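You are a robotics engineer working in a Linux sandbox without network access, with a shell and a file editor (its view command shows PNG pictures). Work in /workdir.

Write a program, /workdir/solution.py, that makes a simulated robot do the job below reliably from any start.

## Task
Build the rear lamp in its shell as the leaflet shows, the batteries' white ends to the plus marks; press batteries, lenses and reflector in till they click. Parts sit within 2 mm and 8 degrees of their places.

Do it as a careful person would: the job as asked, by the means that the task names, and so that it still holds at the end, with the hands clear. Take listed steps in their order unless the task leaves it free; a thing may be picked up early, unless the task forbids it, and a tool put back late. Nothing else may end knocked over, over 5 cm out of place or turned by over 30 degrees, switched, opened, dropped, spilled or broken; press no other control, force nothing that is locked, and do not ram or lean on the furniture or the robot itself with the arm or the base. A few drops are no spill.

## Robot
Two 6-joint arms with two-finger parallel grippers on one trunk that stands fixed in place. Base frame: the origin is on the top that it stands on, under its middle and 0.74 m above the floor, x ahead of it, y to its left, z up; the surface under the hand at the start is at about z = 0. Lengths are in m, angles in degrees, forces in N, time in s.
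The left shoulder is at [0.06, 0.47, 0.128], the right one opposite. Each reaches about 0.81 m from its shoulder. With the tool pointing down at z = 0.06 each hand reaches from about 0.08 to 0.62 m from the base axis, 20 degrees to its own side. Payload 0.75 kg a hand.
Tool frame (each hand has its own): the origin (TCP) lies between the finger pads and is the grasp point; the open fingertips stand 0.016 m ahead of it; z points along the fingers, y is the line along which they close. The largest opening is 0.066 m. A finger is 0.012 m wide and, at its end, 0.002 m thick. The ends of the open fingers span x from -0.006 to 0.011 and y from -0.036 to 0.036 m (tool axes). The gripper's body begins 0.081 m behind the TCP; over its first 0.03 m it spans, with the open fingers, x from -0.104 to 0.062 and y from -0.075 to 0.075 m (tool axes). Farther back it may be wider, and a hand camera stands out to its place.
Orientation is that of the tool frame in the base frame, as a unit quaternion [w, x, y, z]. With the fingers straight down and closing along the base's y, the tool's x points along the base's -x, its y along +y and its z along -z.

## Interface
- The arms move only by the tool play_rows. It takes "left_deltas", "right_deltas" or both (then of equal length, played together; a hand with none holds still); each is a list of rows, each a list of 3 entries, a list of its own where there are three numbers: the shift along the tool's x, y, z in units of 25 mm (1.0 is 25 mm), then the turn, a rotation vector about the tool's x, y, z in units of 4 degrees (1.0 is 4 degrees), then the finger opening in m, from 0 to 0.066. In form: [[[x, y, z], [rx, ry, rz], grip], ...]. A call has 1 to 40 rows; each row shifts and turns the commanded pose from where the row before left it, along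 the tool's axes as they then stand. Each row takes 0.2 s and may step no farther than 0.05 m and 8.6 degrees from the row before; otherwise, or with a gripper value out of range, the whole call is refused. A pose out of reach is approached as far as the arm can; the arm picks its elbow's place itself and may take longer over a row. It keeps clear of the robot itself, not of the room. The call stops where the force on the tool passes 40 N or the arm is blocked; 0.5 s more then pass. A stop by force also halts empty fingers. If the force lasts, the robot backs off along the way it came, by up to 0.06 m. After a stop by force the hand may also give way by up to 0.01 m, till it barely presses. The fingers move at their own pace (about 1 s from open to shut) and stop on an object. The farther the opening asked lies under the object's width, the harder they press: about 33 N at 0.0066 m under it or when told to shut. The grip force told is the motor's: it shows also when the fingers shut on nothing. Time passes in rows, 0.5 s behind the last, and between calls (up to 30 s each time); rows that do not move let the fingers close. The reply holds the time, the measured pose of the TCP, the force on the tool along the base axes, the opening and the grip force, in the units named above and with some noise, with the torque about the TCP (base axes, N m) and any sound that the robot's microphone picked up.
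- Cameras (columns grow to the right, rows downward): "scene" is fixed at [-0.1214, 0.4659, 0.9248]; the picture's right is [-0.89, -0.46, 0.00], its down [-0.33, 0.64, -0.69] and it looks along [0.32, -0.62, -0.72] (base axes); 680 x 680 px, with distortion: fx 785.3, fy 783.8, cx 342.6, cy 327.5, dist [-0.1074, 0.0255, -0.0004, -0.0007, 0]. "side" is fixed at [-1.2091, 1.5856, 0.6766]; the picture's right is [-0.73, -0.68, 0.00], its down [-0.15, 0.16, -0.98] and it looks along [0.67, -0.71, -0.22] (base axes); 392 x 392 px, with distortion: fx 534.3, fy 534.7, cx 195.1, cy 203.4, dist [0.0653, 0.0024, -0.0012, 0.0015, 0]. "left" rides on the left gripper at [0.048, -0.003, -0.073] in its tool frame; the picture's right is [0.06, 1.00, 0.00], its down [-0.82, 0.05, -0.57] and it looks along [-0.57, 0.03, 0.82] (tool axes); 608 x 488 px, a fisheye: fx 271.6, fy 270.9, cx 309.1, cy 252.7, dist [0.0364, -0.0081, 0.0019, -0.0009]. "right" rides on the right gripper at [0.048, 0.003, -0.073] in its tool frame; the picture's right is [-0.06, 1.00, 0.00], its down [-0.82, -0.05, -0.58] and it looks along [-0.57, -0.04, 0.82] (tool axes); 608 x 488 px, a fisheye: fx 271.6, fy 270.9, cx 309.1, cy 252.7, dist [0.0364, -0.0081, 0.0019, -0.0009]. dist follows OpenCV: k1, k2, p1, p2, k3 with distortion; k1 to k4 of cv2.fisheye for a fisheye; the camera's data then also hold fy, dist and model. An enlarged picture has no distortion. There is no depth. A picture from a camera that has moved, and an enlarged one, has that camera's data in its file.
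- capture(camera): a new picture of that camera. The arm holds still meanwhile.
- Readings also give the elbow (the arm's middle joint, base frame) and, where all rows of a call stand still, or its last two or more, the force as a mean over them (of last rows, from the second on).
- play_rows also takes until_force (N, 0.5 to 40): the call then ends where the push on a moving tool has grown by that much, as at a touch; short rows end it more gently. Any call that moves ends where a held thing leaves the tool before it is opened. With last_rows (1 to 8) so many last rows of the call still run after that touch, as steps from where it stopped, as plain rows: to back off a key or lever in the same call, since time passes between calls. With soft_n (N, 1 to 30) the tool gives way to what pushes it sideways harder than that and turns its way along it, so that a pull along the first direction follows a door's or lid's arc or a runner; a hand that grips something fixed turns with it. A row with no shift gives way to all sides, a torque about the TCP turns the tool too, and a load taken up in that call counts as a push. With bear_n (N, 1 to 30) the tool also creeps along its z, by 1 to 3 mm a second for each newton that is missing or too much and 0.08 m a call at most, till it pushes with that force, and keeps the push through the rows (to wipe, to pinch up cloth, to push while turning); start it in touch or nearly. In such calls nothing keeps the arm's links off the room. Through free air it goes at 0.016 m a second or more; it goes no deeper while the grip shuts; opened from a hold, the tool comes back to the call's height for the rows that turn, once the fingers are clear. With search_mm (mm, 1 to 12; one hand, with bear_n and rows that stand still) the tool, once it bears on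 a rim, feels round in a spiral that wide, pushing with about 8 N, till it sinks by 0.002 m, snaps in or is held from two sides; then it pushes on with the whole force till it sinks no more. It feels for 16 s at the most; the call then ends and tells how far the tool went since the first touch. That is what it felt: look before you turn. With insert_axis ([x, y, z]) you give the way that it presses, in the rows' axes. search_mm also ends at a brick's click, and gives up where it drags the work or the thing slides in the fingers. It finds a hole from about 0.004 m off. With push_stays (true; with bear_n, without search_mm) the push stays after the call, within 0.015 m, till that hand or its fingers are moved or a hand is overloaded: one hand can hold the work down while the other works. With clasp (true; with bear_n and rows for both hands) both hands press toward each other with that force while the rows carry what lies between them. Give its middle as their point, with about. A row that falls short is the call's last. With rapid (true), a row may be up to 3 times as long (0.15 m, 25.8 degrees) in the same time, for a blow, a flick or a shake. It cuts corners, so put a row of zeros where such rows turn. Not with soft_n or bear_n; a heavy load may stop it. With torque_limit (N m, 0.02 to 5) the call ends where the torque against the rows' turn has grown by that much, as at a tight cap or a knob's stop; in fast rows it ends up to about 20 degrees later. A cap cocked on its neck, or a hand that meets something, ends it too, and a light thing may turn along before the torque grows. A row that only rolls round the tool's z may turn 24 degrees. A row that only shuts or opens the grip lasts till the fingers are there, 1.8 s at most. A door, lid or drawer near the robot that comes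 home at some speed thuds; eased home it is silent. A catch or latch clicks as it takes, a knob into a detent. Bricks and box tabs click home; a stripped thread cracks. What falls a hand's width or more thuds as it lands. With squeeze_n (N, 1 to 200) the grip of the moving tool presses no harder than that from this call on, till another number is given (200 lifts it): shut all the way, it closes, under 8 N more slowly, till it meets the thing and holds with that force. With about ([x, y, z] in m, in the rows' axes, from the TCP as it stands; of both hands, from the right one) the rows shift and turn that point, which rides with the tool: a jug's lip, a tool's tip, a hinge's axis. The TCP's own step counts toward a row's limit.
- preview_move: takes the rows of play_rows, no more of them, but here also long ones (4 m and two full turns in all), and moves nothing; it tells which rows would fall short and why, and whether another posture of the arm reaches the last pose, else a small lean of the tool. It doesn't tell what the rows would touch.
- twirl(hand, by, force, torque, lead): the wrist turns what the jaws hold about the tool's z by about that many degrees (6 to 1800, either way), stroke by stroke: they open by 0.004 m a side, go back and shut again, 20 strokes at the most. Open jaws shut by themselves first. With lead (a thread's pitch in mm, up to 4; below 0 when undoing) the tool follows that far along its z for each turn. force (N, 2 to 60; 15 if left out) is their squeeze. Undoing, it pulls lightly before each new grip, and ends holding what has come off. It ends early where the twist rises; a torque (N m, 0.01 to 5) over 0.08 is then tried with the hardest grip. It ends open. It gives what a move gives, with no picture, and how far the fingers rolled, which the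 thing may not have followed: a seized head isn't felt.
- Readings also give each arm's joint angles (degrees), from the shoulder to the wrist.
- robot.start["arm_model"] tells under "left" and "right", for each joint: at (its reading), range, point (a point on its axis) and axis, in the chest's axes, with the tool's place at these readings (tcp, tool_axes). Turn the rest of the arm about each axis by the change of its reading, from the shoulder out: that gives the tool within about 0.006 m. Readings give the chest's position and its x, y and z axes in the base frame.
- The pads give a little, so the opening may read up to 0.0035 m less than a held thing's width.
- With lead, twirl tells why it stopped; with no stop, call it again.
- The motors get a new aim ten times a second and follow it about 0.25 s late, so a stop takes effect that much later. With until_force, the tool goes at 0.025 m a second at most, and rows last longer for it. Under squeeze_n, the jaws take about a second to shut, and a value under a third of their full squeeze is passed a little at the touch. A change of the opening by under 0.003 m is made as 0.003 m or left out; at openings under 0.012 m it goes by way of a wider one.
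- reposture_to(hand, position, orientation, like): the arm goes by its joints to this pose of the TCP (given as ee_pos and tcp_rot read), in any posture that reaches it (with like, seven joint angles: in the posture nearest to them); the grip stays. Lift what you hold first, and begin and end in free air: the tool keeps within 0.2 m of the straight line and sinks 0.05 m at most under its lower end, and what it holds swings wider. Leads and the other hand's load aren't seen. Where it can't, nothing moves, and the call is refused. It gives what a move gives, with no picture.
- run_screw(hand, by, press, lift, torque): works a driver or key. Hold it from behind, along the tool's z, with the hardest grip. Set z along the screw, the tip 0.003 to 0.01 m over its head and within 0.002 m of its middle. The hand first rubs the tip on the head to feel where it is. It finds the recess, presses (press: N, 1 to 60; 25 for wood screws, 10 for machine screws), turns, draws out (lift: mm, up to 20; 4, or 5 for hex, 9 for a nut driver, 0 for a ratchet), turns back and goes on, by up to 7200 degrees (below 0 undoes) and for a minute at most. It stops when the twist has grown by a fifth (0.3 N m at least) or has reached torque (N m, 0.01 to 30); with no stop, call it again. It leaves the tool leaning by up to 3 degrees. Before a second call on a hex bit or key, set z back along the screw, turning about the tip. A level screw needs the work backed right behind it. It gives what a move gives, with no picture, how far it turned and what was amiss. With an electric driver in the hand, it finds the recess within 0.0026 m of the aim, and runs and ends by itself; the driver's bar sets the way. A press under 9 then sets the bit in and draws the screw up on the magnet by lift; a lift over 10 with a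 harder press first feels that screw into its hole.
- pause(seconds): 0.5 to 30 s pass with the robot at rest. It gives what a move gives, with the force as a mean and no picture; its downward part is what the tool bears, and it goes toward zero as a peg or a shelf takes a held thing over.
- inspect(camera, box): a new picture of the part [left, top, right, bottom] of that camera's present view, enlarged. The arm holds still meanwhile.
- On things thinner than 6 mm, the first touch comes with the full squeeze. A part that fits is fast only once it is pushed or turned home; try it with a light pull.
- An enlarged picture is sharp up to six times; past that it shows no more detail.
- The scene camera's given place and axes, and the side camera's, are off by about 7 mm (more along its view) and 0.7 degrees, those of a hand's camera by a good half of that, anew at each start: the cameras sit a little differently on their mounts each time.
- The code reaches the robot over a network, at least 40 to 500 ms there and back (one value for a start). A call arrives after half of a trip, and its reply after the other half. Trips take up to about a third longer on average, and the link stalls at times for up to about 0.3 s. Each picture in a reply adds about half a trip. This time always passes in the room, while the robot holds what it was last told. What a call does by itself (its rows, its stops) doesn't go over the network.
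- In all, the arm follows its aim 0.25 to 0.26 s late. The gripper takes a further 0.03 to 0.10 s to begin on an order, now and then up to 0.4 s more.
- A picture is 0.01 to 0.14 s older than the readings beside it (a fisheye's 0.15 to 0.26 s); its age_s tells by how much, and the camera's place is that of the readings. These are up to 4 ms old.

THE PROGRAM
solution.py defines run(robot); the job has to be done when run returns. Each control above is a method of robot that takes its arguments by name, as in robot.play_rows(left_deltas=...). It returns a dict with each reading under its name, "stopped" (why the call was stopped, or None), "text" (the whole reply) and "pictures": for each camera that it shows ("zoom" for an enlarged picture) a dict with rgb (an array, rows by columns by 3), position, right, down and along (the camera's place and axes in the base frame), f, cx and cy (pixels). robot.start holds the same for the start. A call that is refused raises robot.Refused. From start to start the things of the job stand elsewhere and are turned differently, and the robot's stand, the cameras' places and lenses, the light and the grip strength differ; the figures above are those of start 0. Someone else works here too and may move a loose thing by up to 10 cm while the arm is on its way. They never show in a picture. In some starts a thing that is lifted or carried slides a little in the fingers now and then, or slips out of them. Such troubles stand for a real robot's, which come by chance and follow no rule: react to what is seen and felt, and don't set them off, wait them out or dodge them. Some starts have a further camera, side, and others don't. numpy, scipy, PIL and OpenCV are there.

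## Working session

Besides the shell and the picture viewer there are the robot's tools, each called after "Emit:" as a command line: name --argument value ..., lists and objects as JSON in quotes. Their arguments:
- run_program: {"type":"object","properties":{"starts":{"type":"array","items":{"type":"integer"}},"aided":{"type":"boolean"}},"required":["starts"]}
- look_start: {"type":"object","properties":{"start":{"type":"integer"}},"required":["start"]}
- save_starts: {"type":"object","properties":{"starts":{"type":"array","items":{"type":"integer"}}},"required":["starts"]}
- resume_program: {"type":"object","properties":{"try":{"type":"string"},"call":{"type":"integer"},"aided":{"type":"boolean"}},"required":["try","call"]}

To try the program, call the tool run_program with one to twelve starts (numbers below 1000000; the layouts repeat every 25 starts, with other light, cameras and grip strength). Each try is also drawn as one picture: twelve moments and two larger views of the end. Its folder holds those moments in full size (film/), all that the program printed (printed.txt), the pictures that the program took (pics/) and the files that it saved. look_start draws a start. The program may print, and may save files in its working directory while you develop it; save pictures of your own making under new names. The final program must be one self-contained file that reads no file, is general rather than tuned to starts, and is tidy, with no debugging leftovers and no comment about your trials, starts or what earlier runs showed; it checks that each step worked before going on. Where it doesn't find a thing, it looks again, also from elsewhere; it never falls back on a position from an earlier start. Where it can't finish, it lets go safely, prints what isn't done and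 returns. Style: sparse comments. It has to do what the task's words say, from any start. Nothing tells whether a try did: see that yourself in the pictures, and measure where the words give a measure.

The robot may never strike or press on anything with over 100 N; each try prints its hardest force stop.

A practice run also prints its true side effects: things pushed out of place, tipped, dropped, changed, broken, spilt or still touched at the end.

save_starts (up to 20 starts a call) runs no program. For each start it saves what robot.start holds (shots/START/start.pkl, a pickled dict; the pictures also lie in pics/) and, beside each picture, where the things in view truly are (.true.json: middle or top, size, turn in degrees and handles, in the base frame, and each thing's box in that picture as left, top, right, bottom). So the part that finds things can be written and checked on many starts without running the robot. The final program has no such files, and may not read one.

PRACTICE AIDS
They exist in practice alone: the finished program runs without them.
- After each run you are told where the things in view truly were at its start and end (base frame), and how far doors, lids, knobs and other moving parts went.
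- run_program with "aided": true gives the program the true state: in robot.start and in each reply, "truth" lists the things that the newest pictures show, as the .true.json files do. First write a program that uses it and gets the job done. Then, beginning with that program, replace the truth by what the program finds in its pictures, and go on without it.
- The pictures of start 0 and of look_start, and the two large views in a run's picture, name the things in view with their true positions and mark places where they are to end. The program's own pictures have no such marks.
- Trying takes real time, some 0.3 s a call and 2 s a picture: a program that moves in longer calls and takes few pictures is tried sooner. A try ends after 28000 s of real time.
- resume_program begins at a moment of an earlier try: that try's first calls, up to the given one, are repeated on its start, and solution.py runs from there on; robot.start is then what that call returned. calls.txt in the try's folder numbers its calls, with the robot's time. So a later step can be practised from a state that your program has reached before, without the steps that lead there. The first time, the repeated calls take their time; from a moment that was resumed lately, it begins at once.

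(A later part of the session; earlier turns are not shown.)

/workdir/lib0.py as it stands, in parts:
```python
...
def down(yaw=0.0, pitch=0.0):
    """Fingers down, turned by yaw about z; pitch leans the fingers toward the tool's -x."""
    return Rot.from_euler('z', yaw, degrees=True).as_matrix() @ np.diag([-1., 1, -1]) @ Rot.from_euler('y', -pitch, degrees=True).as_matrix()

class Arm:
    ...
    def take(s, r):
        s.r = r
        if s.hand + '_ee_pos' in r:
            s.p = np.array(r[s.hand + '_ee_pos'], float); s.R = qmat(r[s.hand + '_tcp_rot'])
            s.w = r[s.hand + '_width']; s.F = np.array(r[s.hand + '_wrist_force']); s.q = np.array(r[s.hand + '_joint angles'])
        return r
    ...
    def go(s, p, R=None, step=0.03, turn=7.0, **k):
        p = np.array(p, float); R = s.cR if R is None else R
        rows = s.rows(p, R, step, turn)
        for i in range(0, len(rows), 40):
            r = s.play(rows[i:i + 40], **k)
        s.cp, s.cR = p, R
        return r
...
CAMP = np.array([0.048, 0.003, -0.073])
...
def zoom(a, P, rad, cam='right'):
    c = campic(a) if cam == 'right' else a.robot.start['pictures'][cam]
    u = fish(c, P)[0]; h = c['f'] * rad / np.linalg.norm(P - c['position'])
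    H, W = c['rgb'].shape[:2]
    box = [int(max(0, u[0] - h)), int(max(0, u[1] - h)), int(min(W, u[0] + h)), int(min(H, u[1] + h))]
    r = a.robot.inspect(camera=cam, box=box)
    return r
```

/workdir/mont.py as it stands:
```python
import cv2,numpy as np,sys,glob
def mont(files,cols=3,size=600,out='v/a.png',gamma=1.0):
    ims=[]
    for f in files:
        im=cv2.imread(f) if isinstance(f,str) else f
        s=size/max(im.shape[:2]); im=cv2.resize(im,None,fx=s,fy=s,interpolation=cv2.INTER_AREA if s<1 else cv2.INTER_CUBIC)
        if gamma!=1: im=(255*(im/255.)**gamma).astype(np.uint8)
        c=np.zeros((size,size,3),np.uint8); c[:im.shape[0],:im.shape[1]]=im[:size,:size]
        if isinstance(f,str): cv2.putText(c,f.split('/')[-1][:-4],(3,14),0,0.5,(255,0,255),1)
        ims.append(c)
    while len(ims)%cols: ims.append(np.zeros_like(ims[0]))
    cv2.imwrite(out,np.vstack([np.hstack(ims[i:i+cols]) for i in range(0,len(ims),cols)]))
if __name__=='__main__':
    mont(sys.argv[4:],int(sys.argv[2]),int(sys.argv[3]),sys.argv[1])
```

View /workdir/v/a.png

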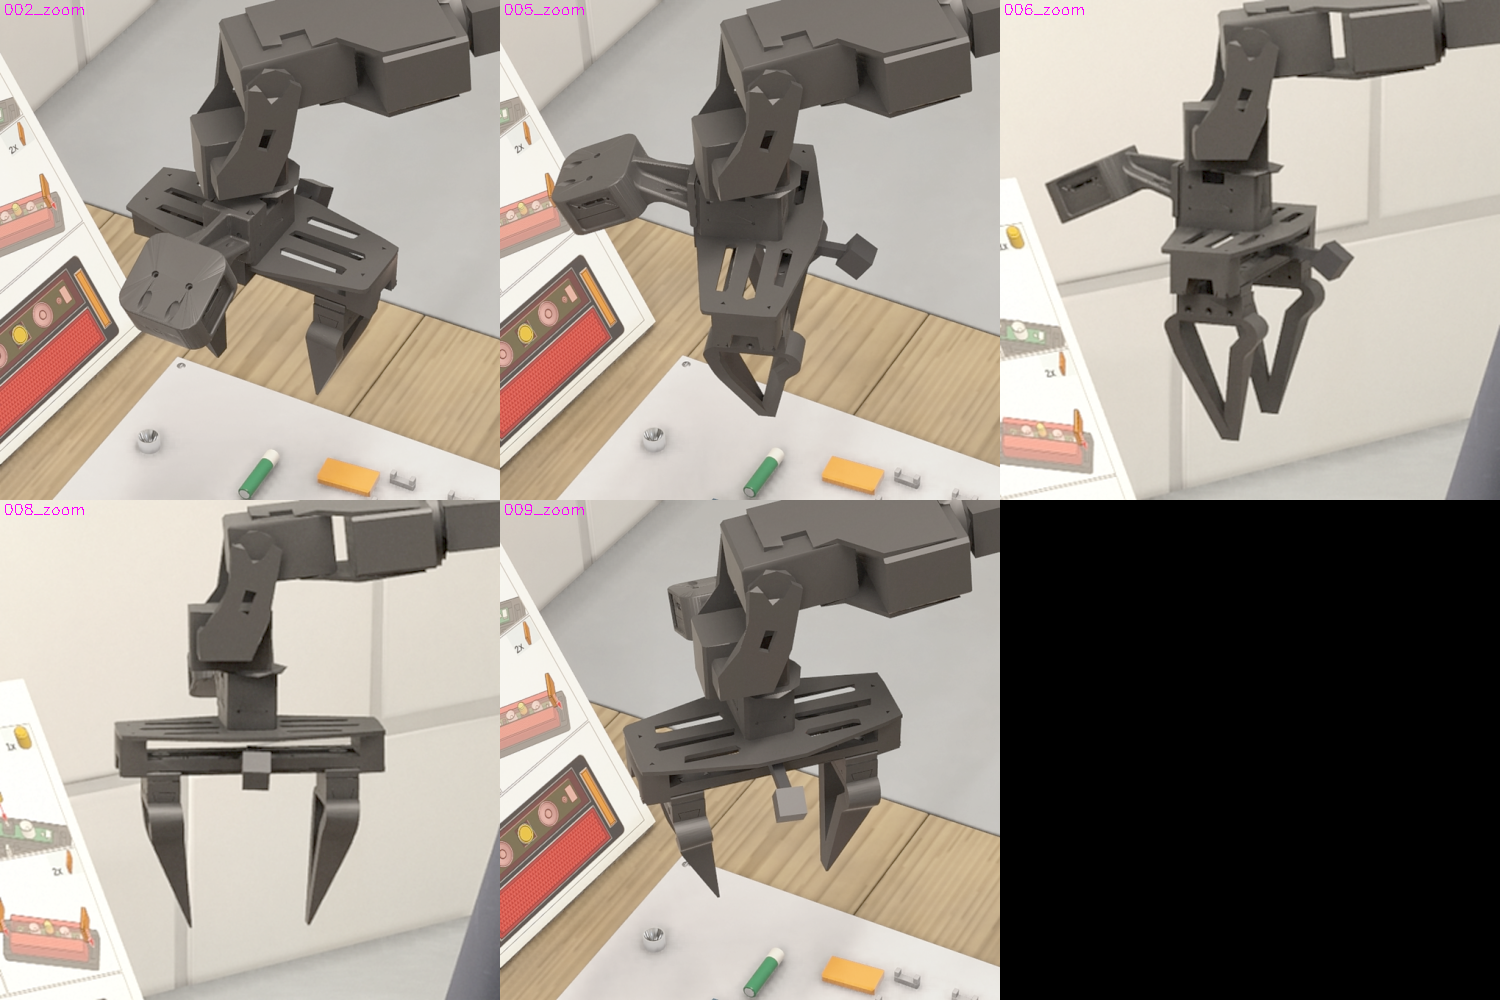

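View /workdir/v/b.png

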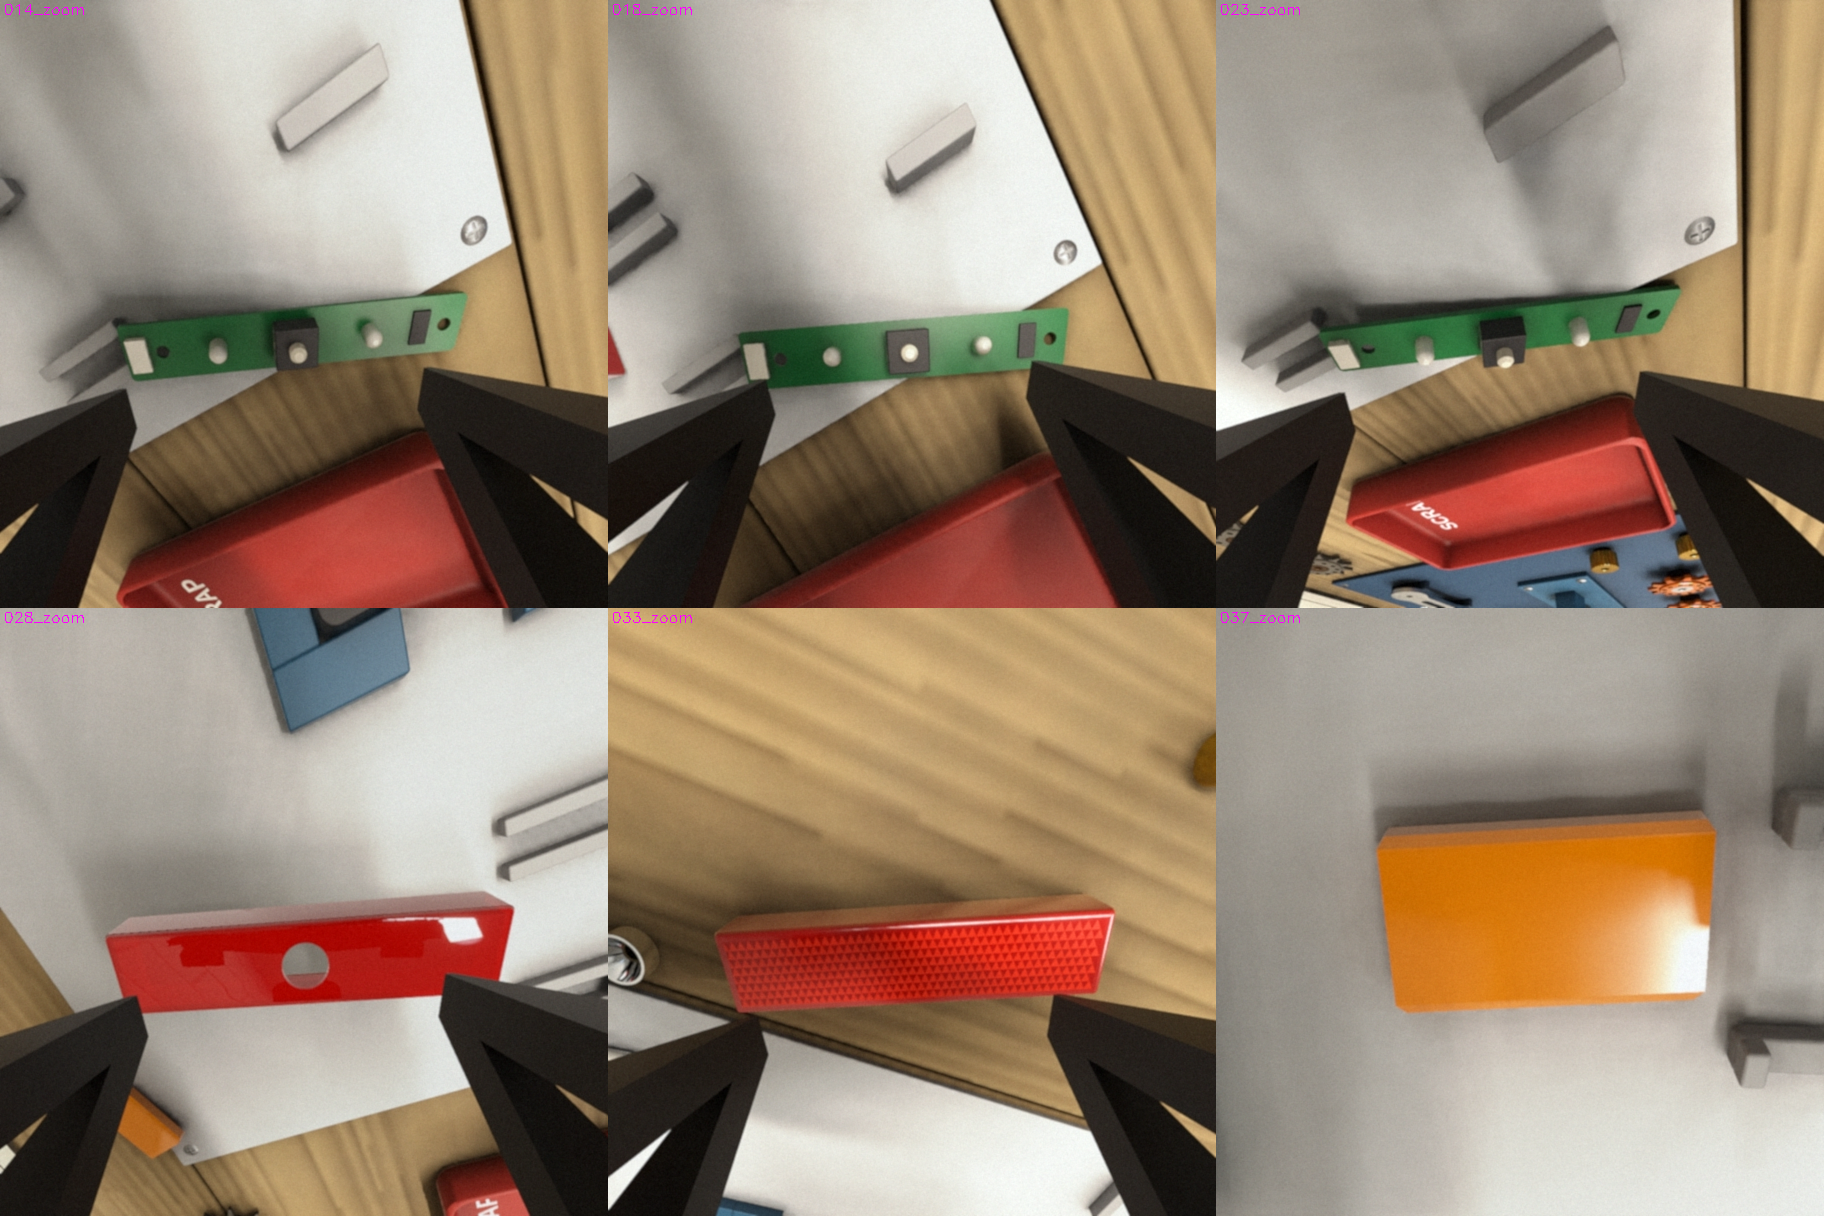

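View /workdir/v/c.png

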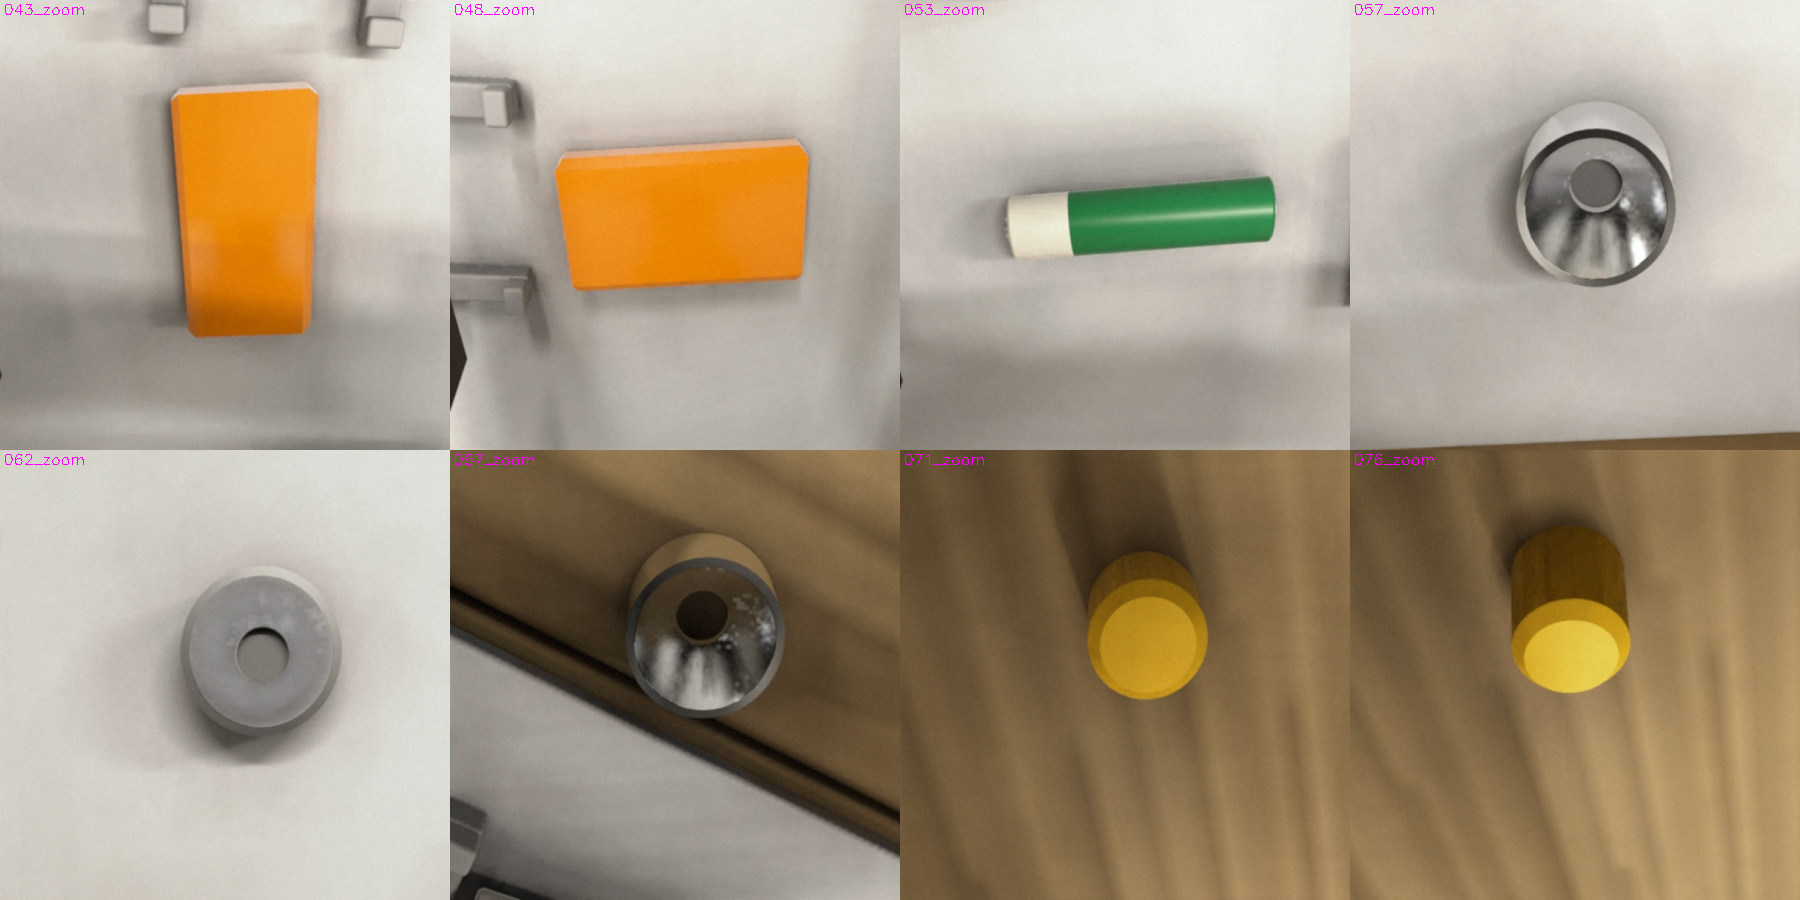

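View /workdir/v/d.png

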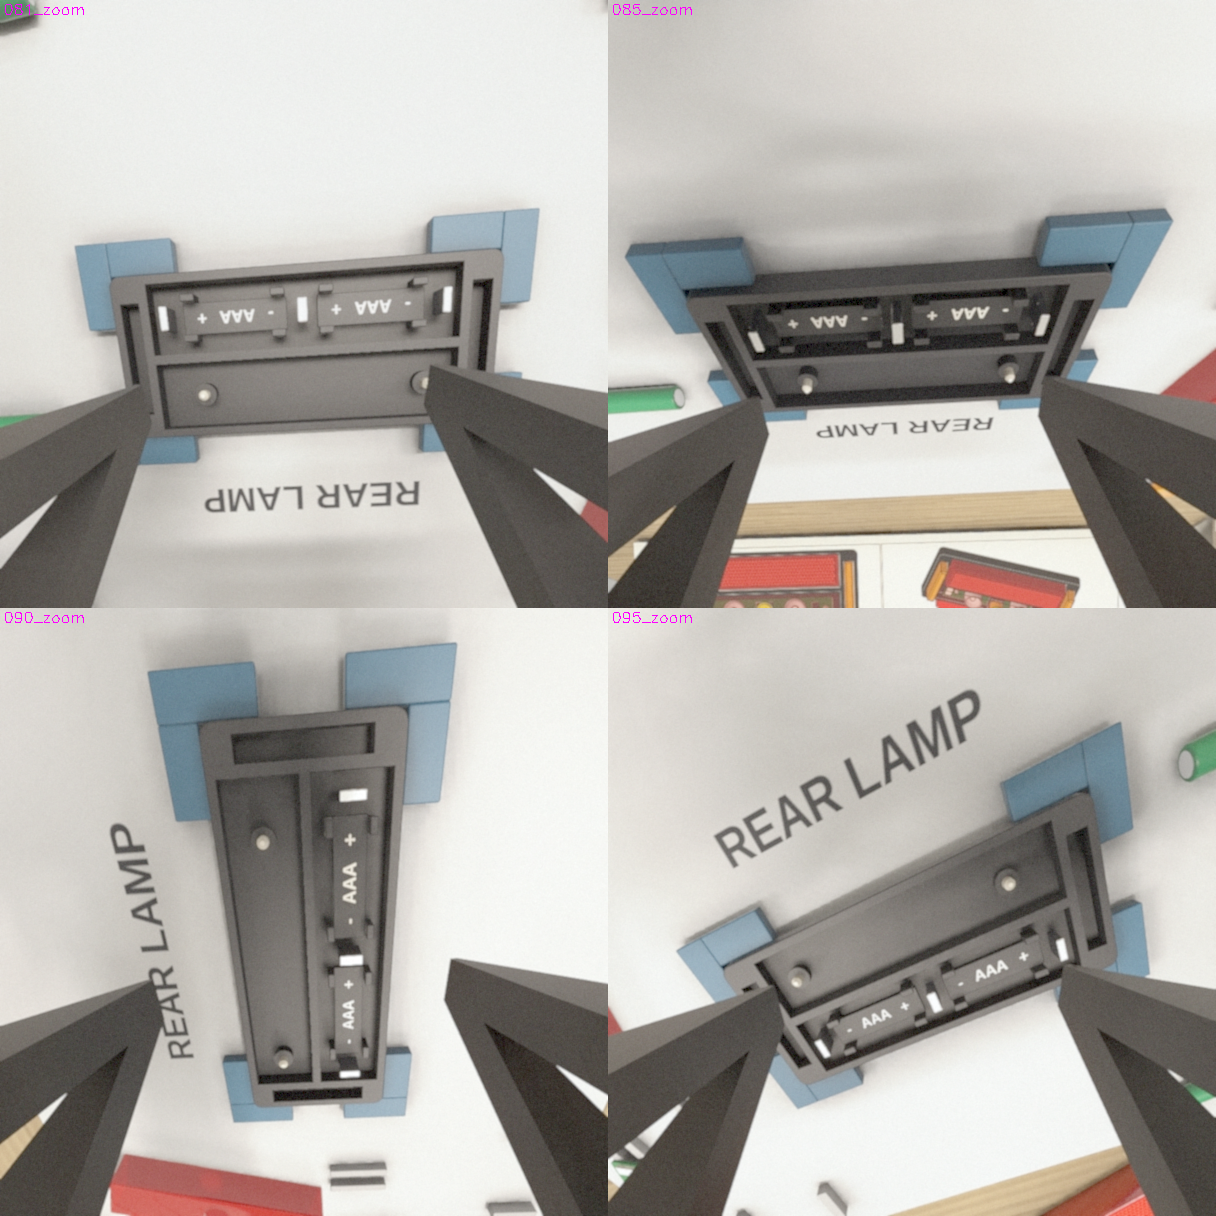

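```bash
cd /workdir; ls -l --time-style=full-iso runs/003_start0/film.png; cat > e1.py <<'EOF'
def run(robot):
    a = Arm(robot)
    log = []
    c = np.array([0.33, -0.21, 0.012])
    def view(yaw, pitch, dist, roll=0, off=(0, 0, 0)):
        R = down(yaw, pitch) @ Rot.from_euler('x', roll, degrees=True).as_matrix()
        p = c + off - R @ (CAMP + dist * np.array([-0.2, 0, 0.98]))
        if abs(yaw - view.yaw) > 100: a.go(a.cp, down((yaw + view.yaw) / 2))
        view.yaw = yaw
        a.go(p, R); r0 = robot.pause(seconds=0.5); a.take(r0)
        r = zoom(a, c, 0.105)
        log.append((dict(r0), r['pictures']['zoom'], a.cp, a.cR))
    view.yaw = 0
    for yaw in (-110, -60, 0, 45, 90, 135, 180):
        for pitch, dist, roll in ((0, 0.135, 0), (-30, 0.17, 0), (20, 0.16, 15), (0, 0.24, -10)):
            view(yaw, pitch, dist, roll)
    pickle.dump((robot.start, log), open('shellviews.pkl', 'wb'))
EOF
cat lib0.py e1.py > solution.py
```

```text
-rw-r--r-- 1 agent agent 1231842 1970-01-01 00:00:00.000000000 +0000 runs/003_start0/film.png
```

Emit:
run_program --starts '[0,1,2]'

```text
start 0: the program ran to its end; ended at 94 s after 85 calls; force stops 0; side effects: none; picture: runs/004_start0/film.png
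truly, at the start (base frame, m): circuit board middle [0.253, -0.012, 0.013], turned -26.0 degrees; mirror cup middle [0.438, -0.322, 0.009], turned 26.0 degrees; mirror cup middle [0.179, -0.326, 0.005], turned 88.0 degrees; lamp button middle [0.076, -0.182, 0.006], turned -29.0 degrees; battery middle [0.219, -0.313, 0.009], turned -84.0 degrees; side lens middle [0.474, -0.04, 0.006], turned 0.0 degrees; battery middle [0.353, -0.329, 0.009], turned -89.0 degrees; side lens middle [0.297, -0.357, 0.007], turned -84.0 degrees; lamp lens middle [0.385, -0.08, 0.015], turned -17.0 degrees; reflector middle [0.146, -0.24, 0.011], turned -67.0 degrees; new jockey wheel middle [0.238, 0.355, 0.015], turned -90.0 degrees; lamp shell middle [0.33, -0.21, 0.012], turned -90.0 degrees; cage plate middle [0.44, 0.222, 0.014], turned -90.0 degrees; new jockey wheel middle [0.238, 0.27, 0.015], turned -90.0 degrees; leaflet middle [0.629, 0.25, 0.133], turned -90.0 degrees; folded orange t-shirt middle [0.122, -0.713, 0.052], turned -180.0 degrees
truly, at the end (base frame, m): circuit board middle [0.253, -0.012, 0.013], turned -26.0 degrees; mirror cup middle [0.438, -0.322, 0.009], turned 26.0 degrees; mirror cup middle [0.179, -0.326, 0.005], turned 88.0 degrees; lamp button middle [0.076, -0.182, 0.006], turned -29.0 degrees; battery middle [0.219, -0.313, 0.009], turned -84.0 degrees; side lens middle [0.474, -0.04, 0.006], turned 0.0 degrees; battery middle [0.353, -0.329, 0.009], turned -89.0 degrees; side lens middle [0.297, -0.357, 0.007], turned -84.0 degrees; lamp lens middle [0.385, -0.08, 0.015], turned -17.0 degrees; reflector middle [0.146, -0.24, 0.011], turned -67.0 degrees; lamp shell middle [0.33, -0.21, 0.012], turned -90.0 degrees; new jockey wheel middle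 [0.238, 0.355, 0.015], turned -90.0 degrees; leaflet middle [0.619, -0.235, 0.133], turned -94.0 degrees; scrap tray middle [0.295, 0.082, 0.011], turned -90.0 degrees; worn jockey wheel middle [0.47, 0.053, 0.003], turned -90.0 degrees; cage plate middle [0.44, 0.222, 0.014], turned -90.0 degrees

start 1: the program ran to its end; ended at 120 s after 85 calls; force stops 0; side effects: none; picture: runs/004_start1/film.png
truly, at the start (base frame, m): circuit board middle [0.19, -0.066, 0.01], turned -119.0 degrees; mirror cup middle [0.458, -0.4, 0.009], turned 3.0 degrees; mirror cup middle [0.389, -0.328, 0.009], turned 46.0 degrees; lamp button middle [0.367, -0.384, 0.01], turned 140.0 degrees; battery middle [0.334, -0.344, 0.009], turned -82.0 degrees; side lens middle [0.36, 0.001, 0.006], turned 90.0 degrees; battery middle [0.249, -0.269, 0.009], turned -81.0 degrees; side lens middle [0.264, -0.064, 0.007], turned 0.0 degrees; lamp lens middle [0.19, -0.161, 0.015], turned -168.0 degrees; reflector middle [0.301, -0.459, 0.013], turned 100.0 degrees; lamp shell middle [0.33, -0.21, 0.012], turned -90.0 degrees; new jockey wheel middle [0.238, 0.355, 0.015], turned -90.0 degrees; leaflet middle [0.614, -0.245, 0.133], turned -95.0 degrees; cage plate middle [0.44, 0.222, 0.014], turned -90.0 degrees; new jockey wheel middle [0.238, 0.27, 0.015], turned -90.0 degrees; leaflet middle [0.629, 0.25, 0.133], turned -90.0 degrees
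truly, at the end (base frame, m): circuit board middle [0.19, -0.066, 0.01], turned -119.0 degrees; mirror cup middle [0.458, -0.4, 0.009], turned 3.0 degrees; mirror cup middle [0.389, -0.328, 0.009], turned 46.0 degrees; lamp button middle [0.367, -0.384, 0.01], turned 140.0 degrees; battery middle [0.334, -0.344, 0.009], turned -82.0 degrees; side lens middle [0.36, 0.001, 0.006], turned 90.0 degrees; battery middle [0.249, -0.269, 0.009], turned -81.0 degrees; side lens middle [0.264, -0.064, 0.007], turned 0.0 degrees; lamp lens middle [0.19, -0.161, 0.015], turned -168.0 degrees; reflector middle [0.301, -0.459, 0.013], turned 100.0 degrees; lamp shell middle [0.33, -0.21, 0.012], turned -90.0 degrees; leaflet middle [0.614, -0.245, 0.133], turned -95.0 degrees; new jockey wheel middle [0.238, 0.355, 0.015], turned -90.0 degrees; scrap tray middle [0.295, 0.082, 0.011], turned -90.0 degrees; worn jockey wheel middle [0.47, 0.053, 0.003], turned -90.0 degrees; cage plate middle [0.44, 0.222, 0.014], turned -90.0 degrees

start 2: the program ran to its end; ended at 90 s after 85 calls; force stops 0; side effects: none; picture: runs/004_start2/film.png
truly, at the start (base frame, m): circuit board middle [0.082, -0.211, 0.006], turned 137.0 degrees; mirror cup middle [0.443, -0.344, 0.009], turned -110.0 degrees; mirror cup middle [0.283, -0.39, 0.009], turned 85.0 degrees; lamp button middle [0.26, -0.136, 0.01], turned -77.0 degrees; battery middle [0.218, -0.355, 0.014], turned -90.0 degrees; side lens middle [0.254, -0.024, 0.007], turned -104.0 degrees; battery middle [0.373, -0.366, 0.009], turned -92.0 degrees; side lens middle [0.418, -0.226, 0.007], turned 38.0 degrees; lamp lens middle [0.128, -0.045, 0.011], turned 144.0 degrees; reflector middle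 [0.413, -0.091, 0.015], turned 117.0 degrees; new jockey wheel middle [0.238, 0.355, 0.015], turned -90.0 degrees; cage plate middle [0.44, 0.222, 0.014], turned -90.0 degrees; new jockey wheel middle [0.238, 0.27, 0.015], turned -90.0 degrees; leaflet middle [0.629, 0.25, 0.133], turned -90.0 degrees; thumb nut middle [0.277, 0.188, 0.013], turned -90.0 degrees; lamp shell middle [0.33, -0.21, 0.012], turned -90.0 degrees
truly, at the end (base frame, m): circuit board middle [0.082, -0.211, 0.006], turned 137.0 degrees; mirror cup middle [0.443, -0.344, 0.009], turned -110.0 degrees; mirror cup middle [0.283, -0.39, 0.009], turned 85.0 degrees; lamp button middle [0.26, -0.136, 0.01], turned -77.0 degrees; battery middle [0.218, -0.355, 0.014], turned -90.0 degrees; side lens middle [0.254, -0.024, 0.007], turned -104.0 degrees; battery middle [0.373, -0.366, 0.009], turned -92.0 degrees; side lens middle [0.418, -0.226, 0.007], turned 38.0 degrees; lamp lens middle [0.128, -0.045, 0.011], turned 144.0 degrees; reflector middle [0.413, -0.091, 0.015], turned 117.0 degrees; lamp shell middle [0.33, -0.21, 0.012], turned -90.0 degrees; new jockey wheel middle [0.238, 0.355, 0.015], turned -90.0 degrees; leaflet middle [0.603, -0.259, 0.133], turned -97.0 degrees; scrap tray middle [0.295, 0.082, 0.011], turned -90.0 degrees; cage plate middle [0.44, 0.222, 0.014], turned -90.0 degrees; new jockey wheel middle [0.238, 0.27, 0.015], turned -90.0 degrees
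```

```bash
cd /workdir; ls runs runs/*start1; ls
```

```text
runs:
002_start0
003_start0
004_start0
004_start1
004_start2

runs/004_start1:
calls.txt
film
film.png
pics
printed.txt
shellviews.pkl
solution.py
e1.py
lib0.py
mont.py
pics
runs
shots
solution.py
start0
v
```

```bash
cd /workdir; python3 -c "
from mont import *
f=sorted(glob.glob('runs/004_start0/pics/*zoom.png'))
mont([f[i] for i in (8,9,10,16,17,25)],3,608,'v/a.png',0.55)
"
```

```text
(no output)
```

View /workdir/v/a.png

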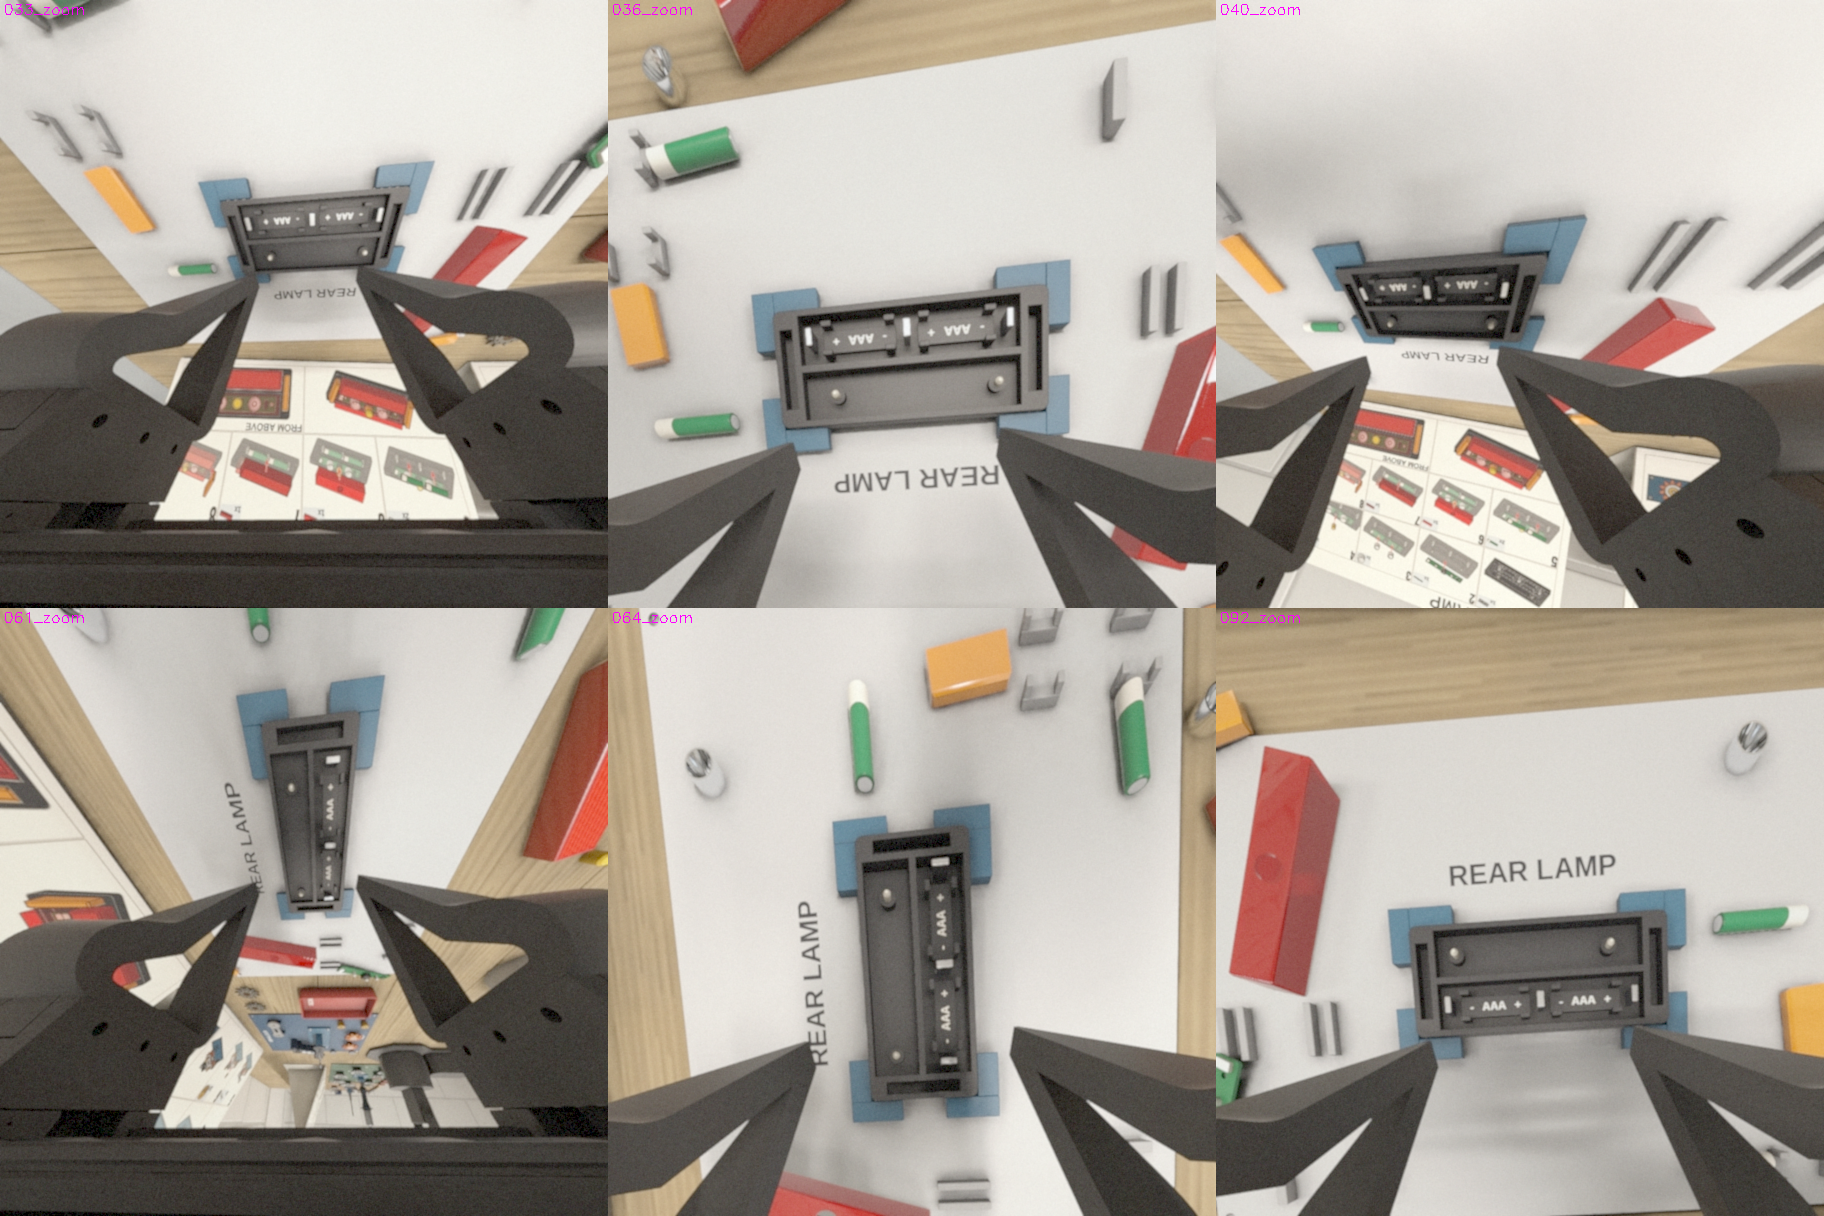

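```bash
cd /workdir; cat > t1.py <<'EOF'
import cv2,numpy as np,json
def load(f):
    j=json.load(open(f+'.json')); return cv2.imread(f+'.png'),np.array([[j['f'],0,j['cx']],[0,j['f'],j['cy']],[0,0,1]]),j
im,K,j=load('runs/003_start0/pics/081_zoom')
obj=np.array([[-29,-68,0],[-29,68,0],[29,68,0],[29,-68,0]],float)
pts=np.array([[107,278],[506,248],[490,421],[131,439]],float)
ok,rv,tv=cv2.solvePnP(obj,pts,K,None,flags=cv2.SOLVEPNP_IPPE)
print(rv.T,tv.T,cv2.projectPoints(obj,rv,tv,K,None)[0].reshape(-1,2))
s=9
ys,xs=np.meshgrid(np.arange(-90*s,90*s)/s,np.arange(-50*s,50*s)/s)
P=np.stack([xs,ys,0*xs],-1).reshape(-1,3)
R=cv2.Rodrigues(rv)[0]; Q=(P@R.T+tv.T)@K.T; uv=(Q[:,:2]/Q[:,2:]).reshape(*xs.shape,2).astype(np.float32)
print('cam',-R.T@tv)
o=cv2.remap(im,uv[...,0],uv[...,1],cv2.INTER_CUBIC); o=(255*(o/255.)**0.5).astype(np.uint8)
for v in range(-90,91,10):
    cv2.line(o,((v+90)*s,0),((v+90)*s,899),(0,255,255),1); cv2.putText(o,str(v),((v+90)*s+2,12),0,0.45,(0,0,255))
for v in range(-50,51,10):
    cv2.line(o,(0,(v+50)*s),(1619,(v+50)*s),(0,255,255),1); cv2.putText(o,str(v),(2,(v+50)*s-2),0,0.45,(0,0,255))
cv2.imwrite('v/a.png',o)
EOF
python3 t1.py
```

```text
[[-2.11018739 -2.045394   -0.01114259]] [[  6.70129883 -43.43979277 144.71713951]] [[111.52702438 280.75145125]
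 [501.35604743 244.66197219]
 [494.68620902 423.89088817]
 [126.42954432 436.61092539]]
cam [[ 21.60068344]
 [ 12.64033016]
 [149.15966613]]
```

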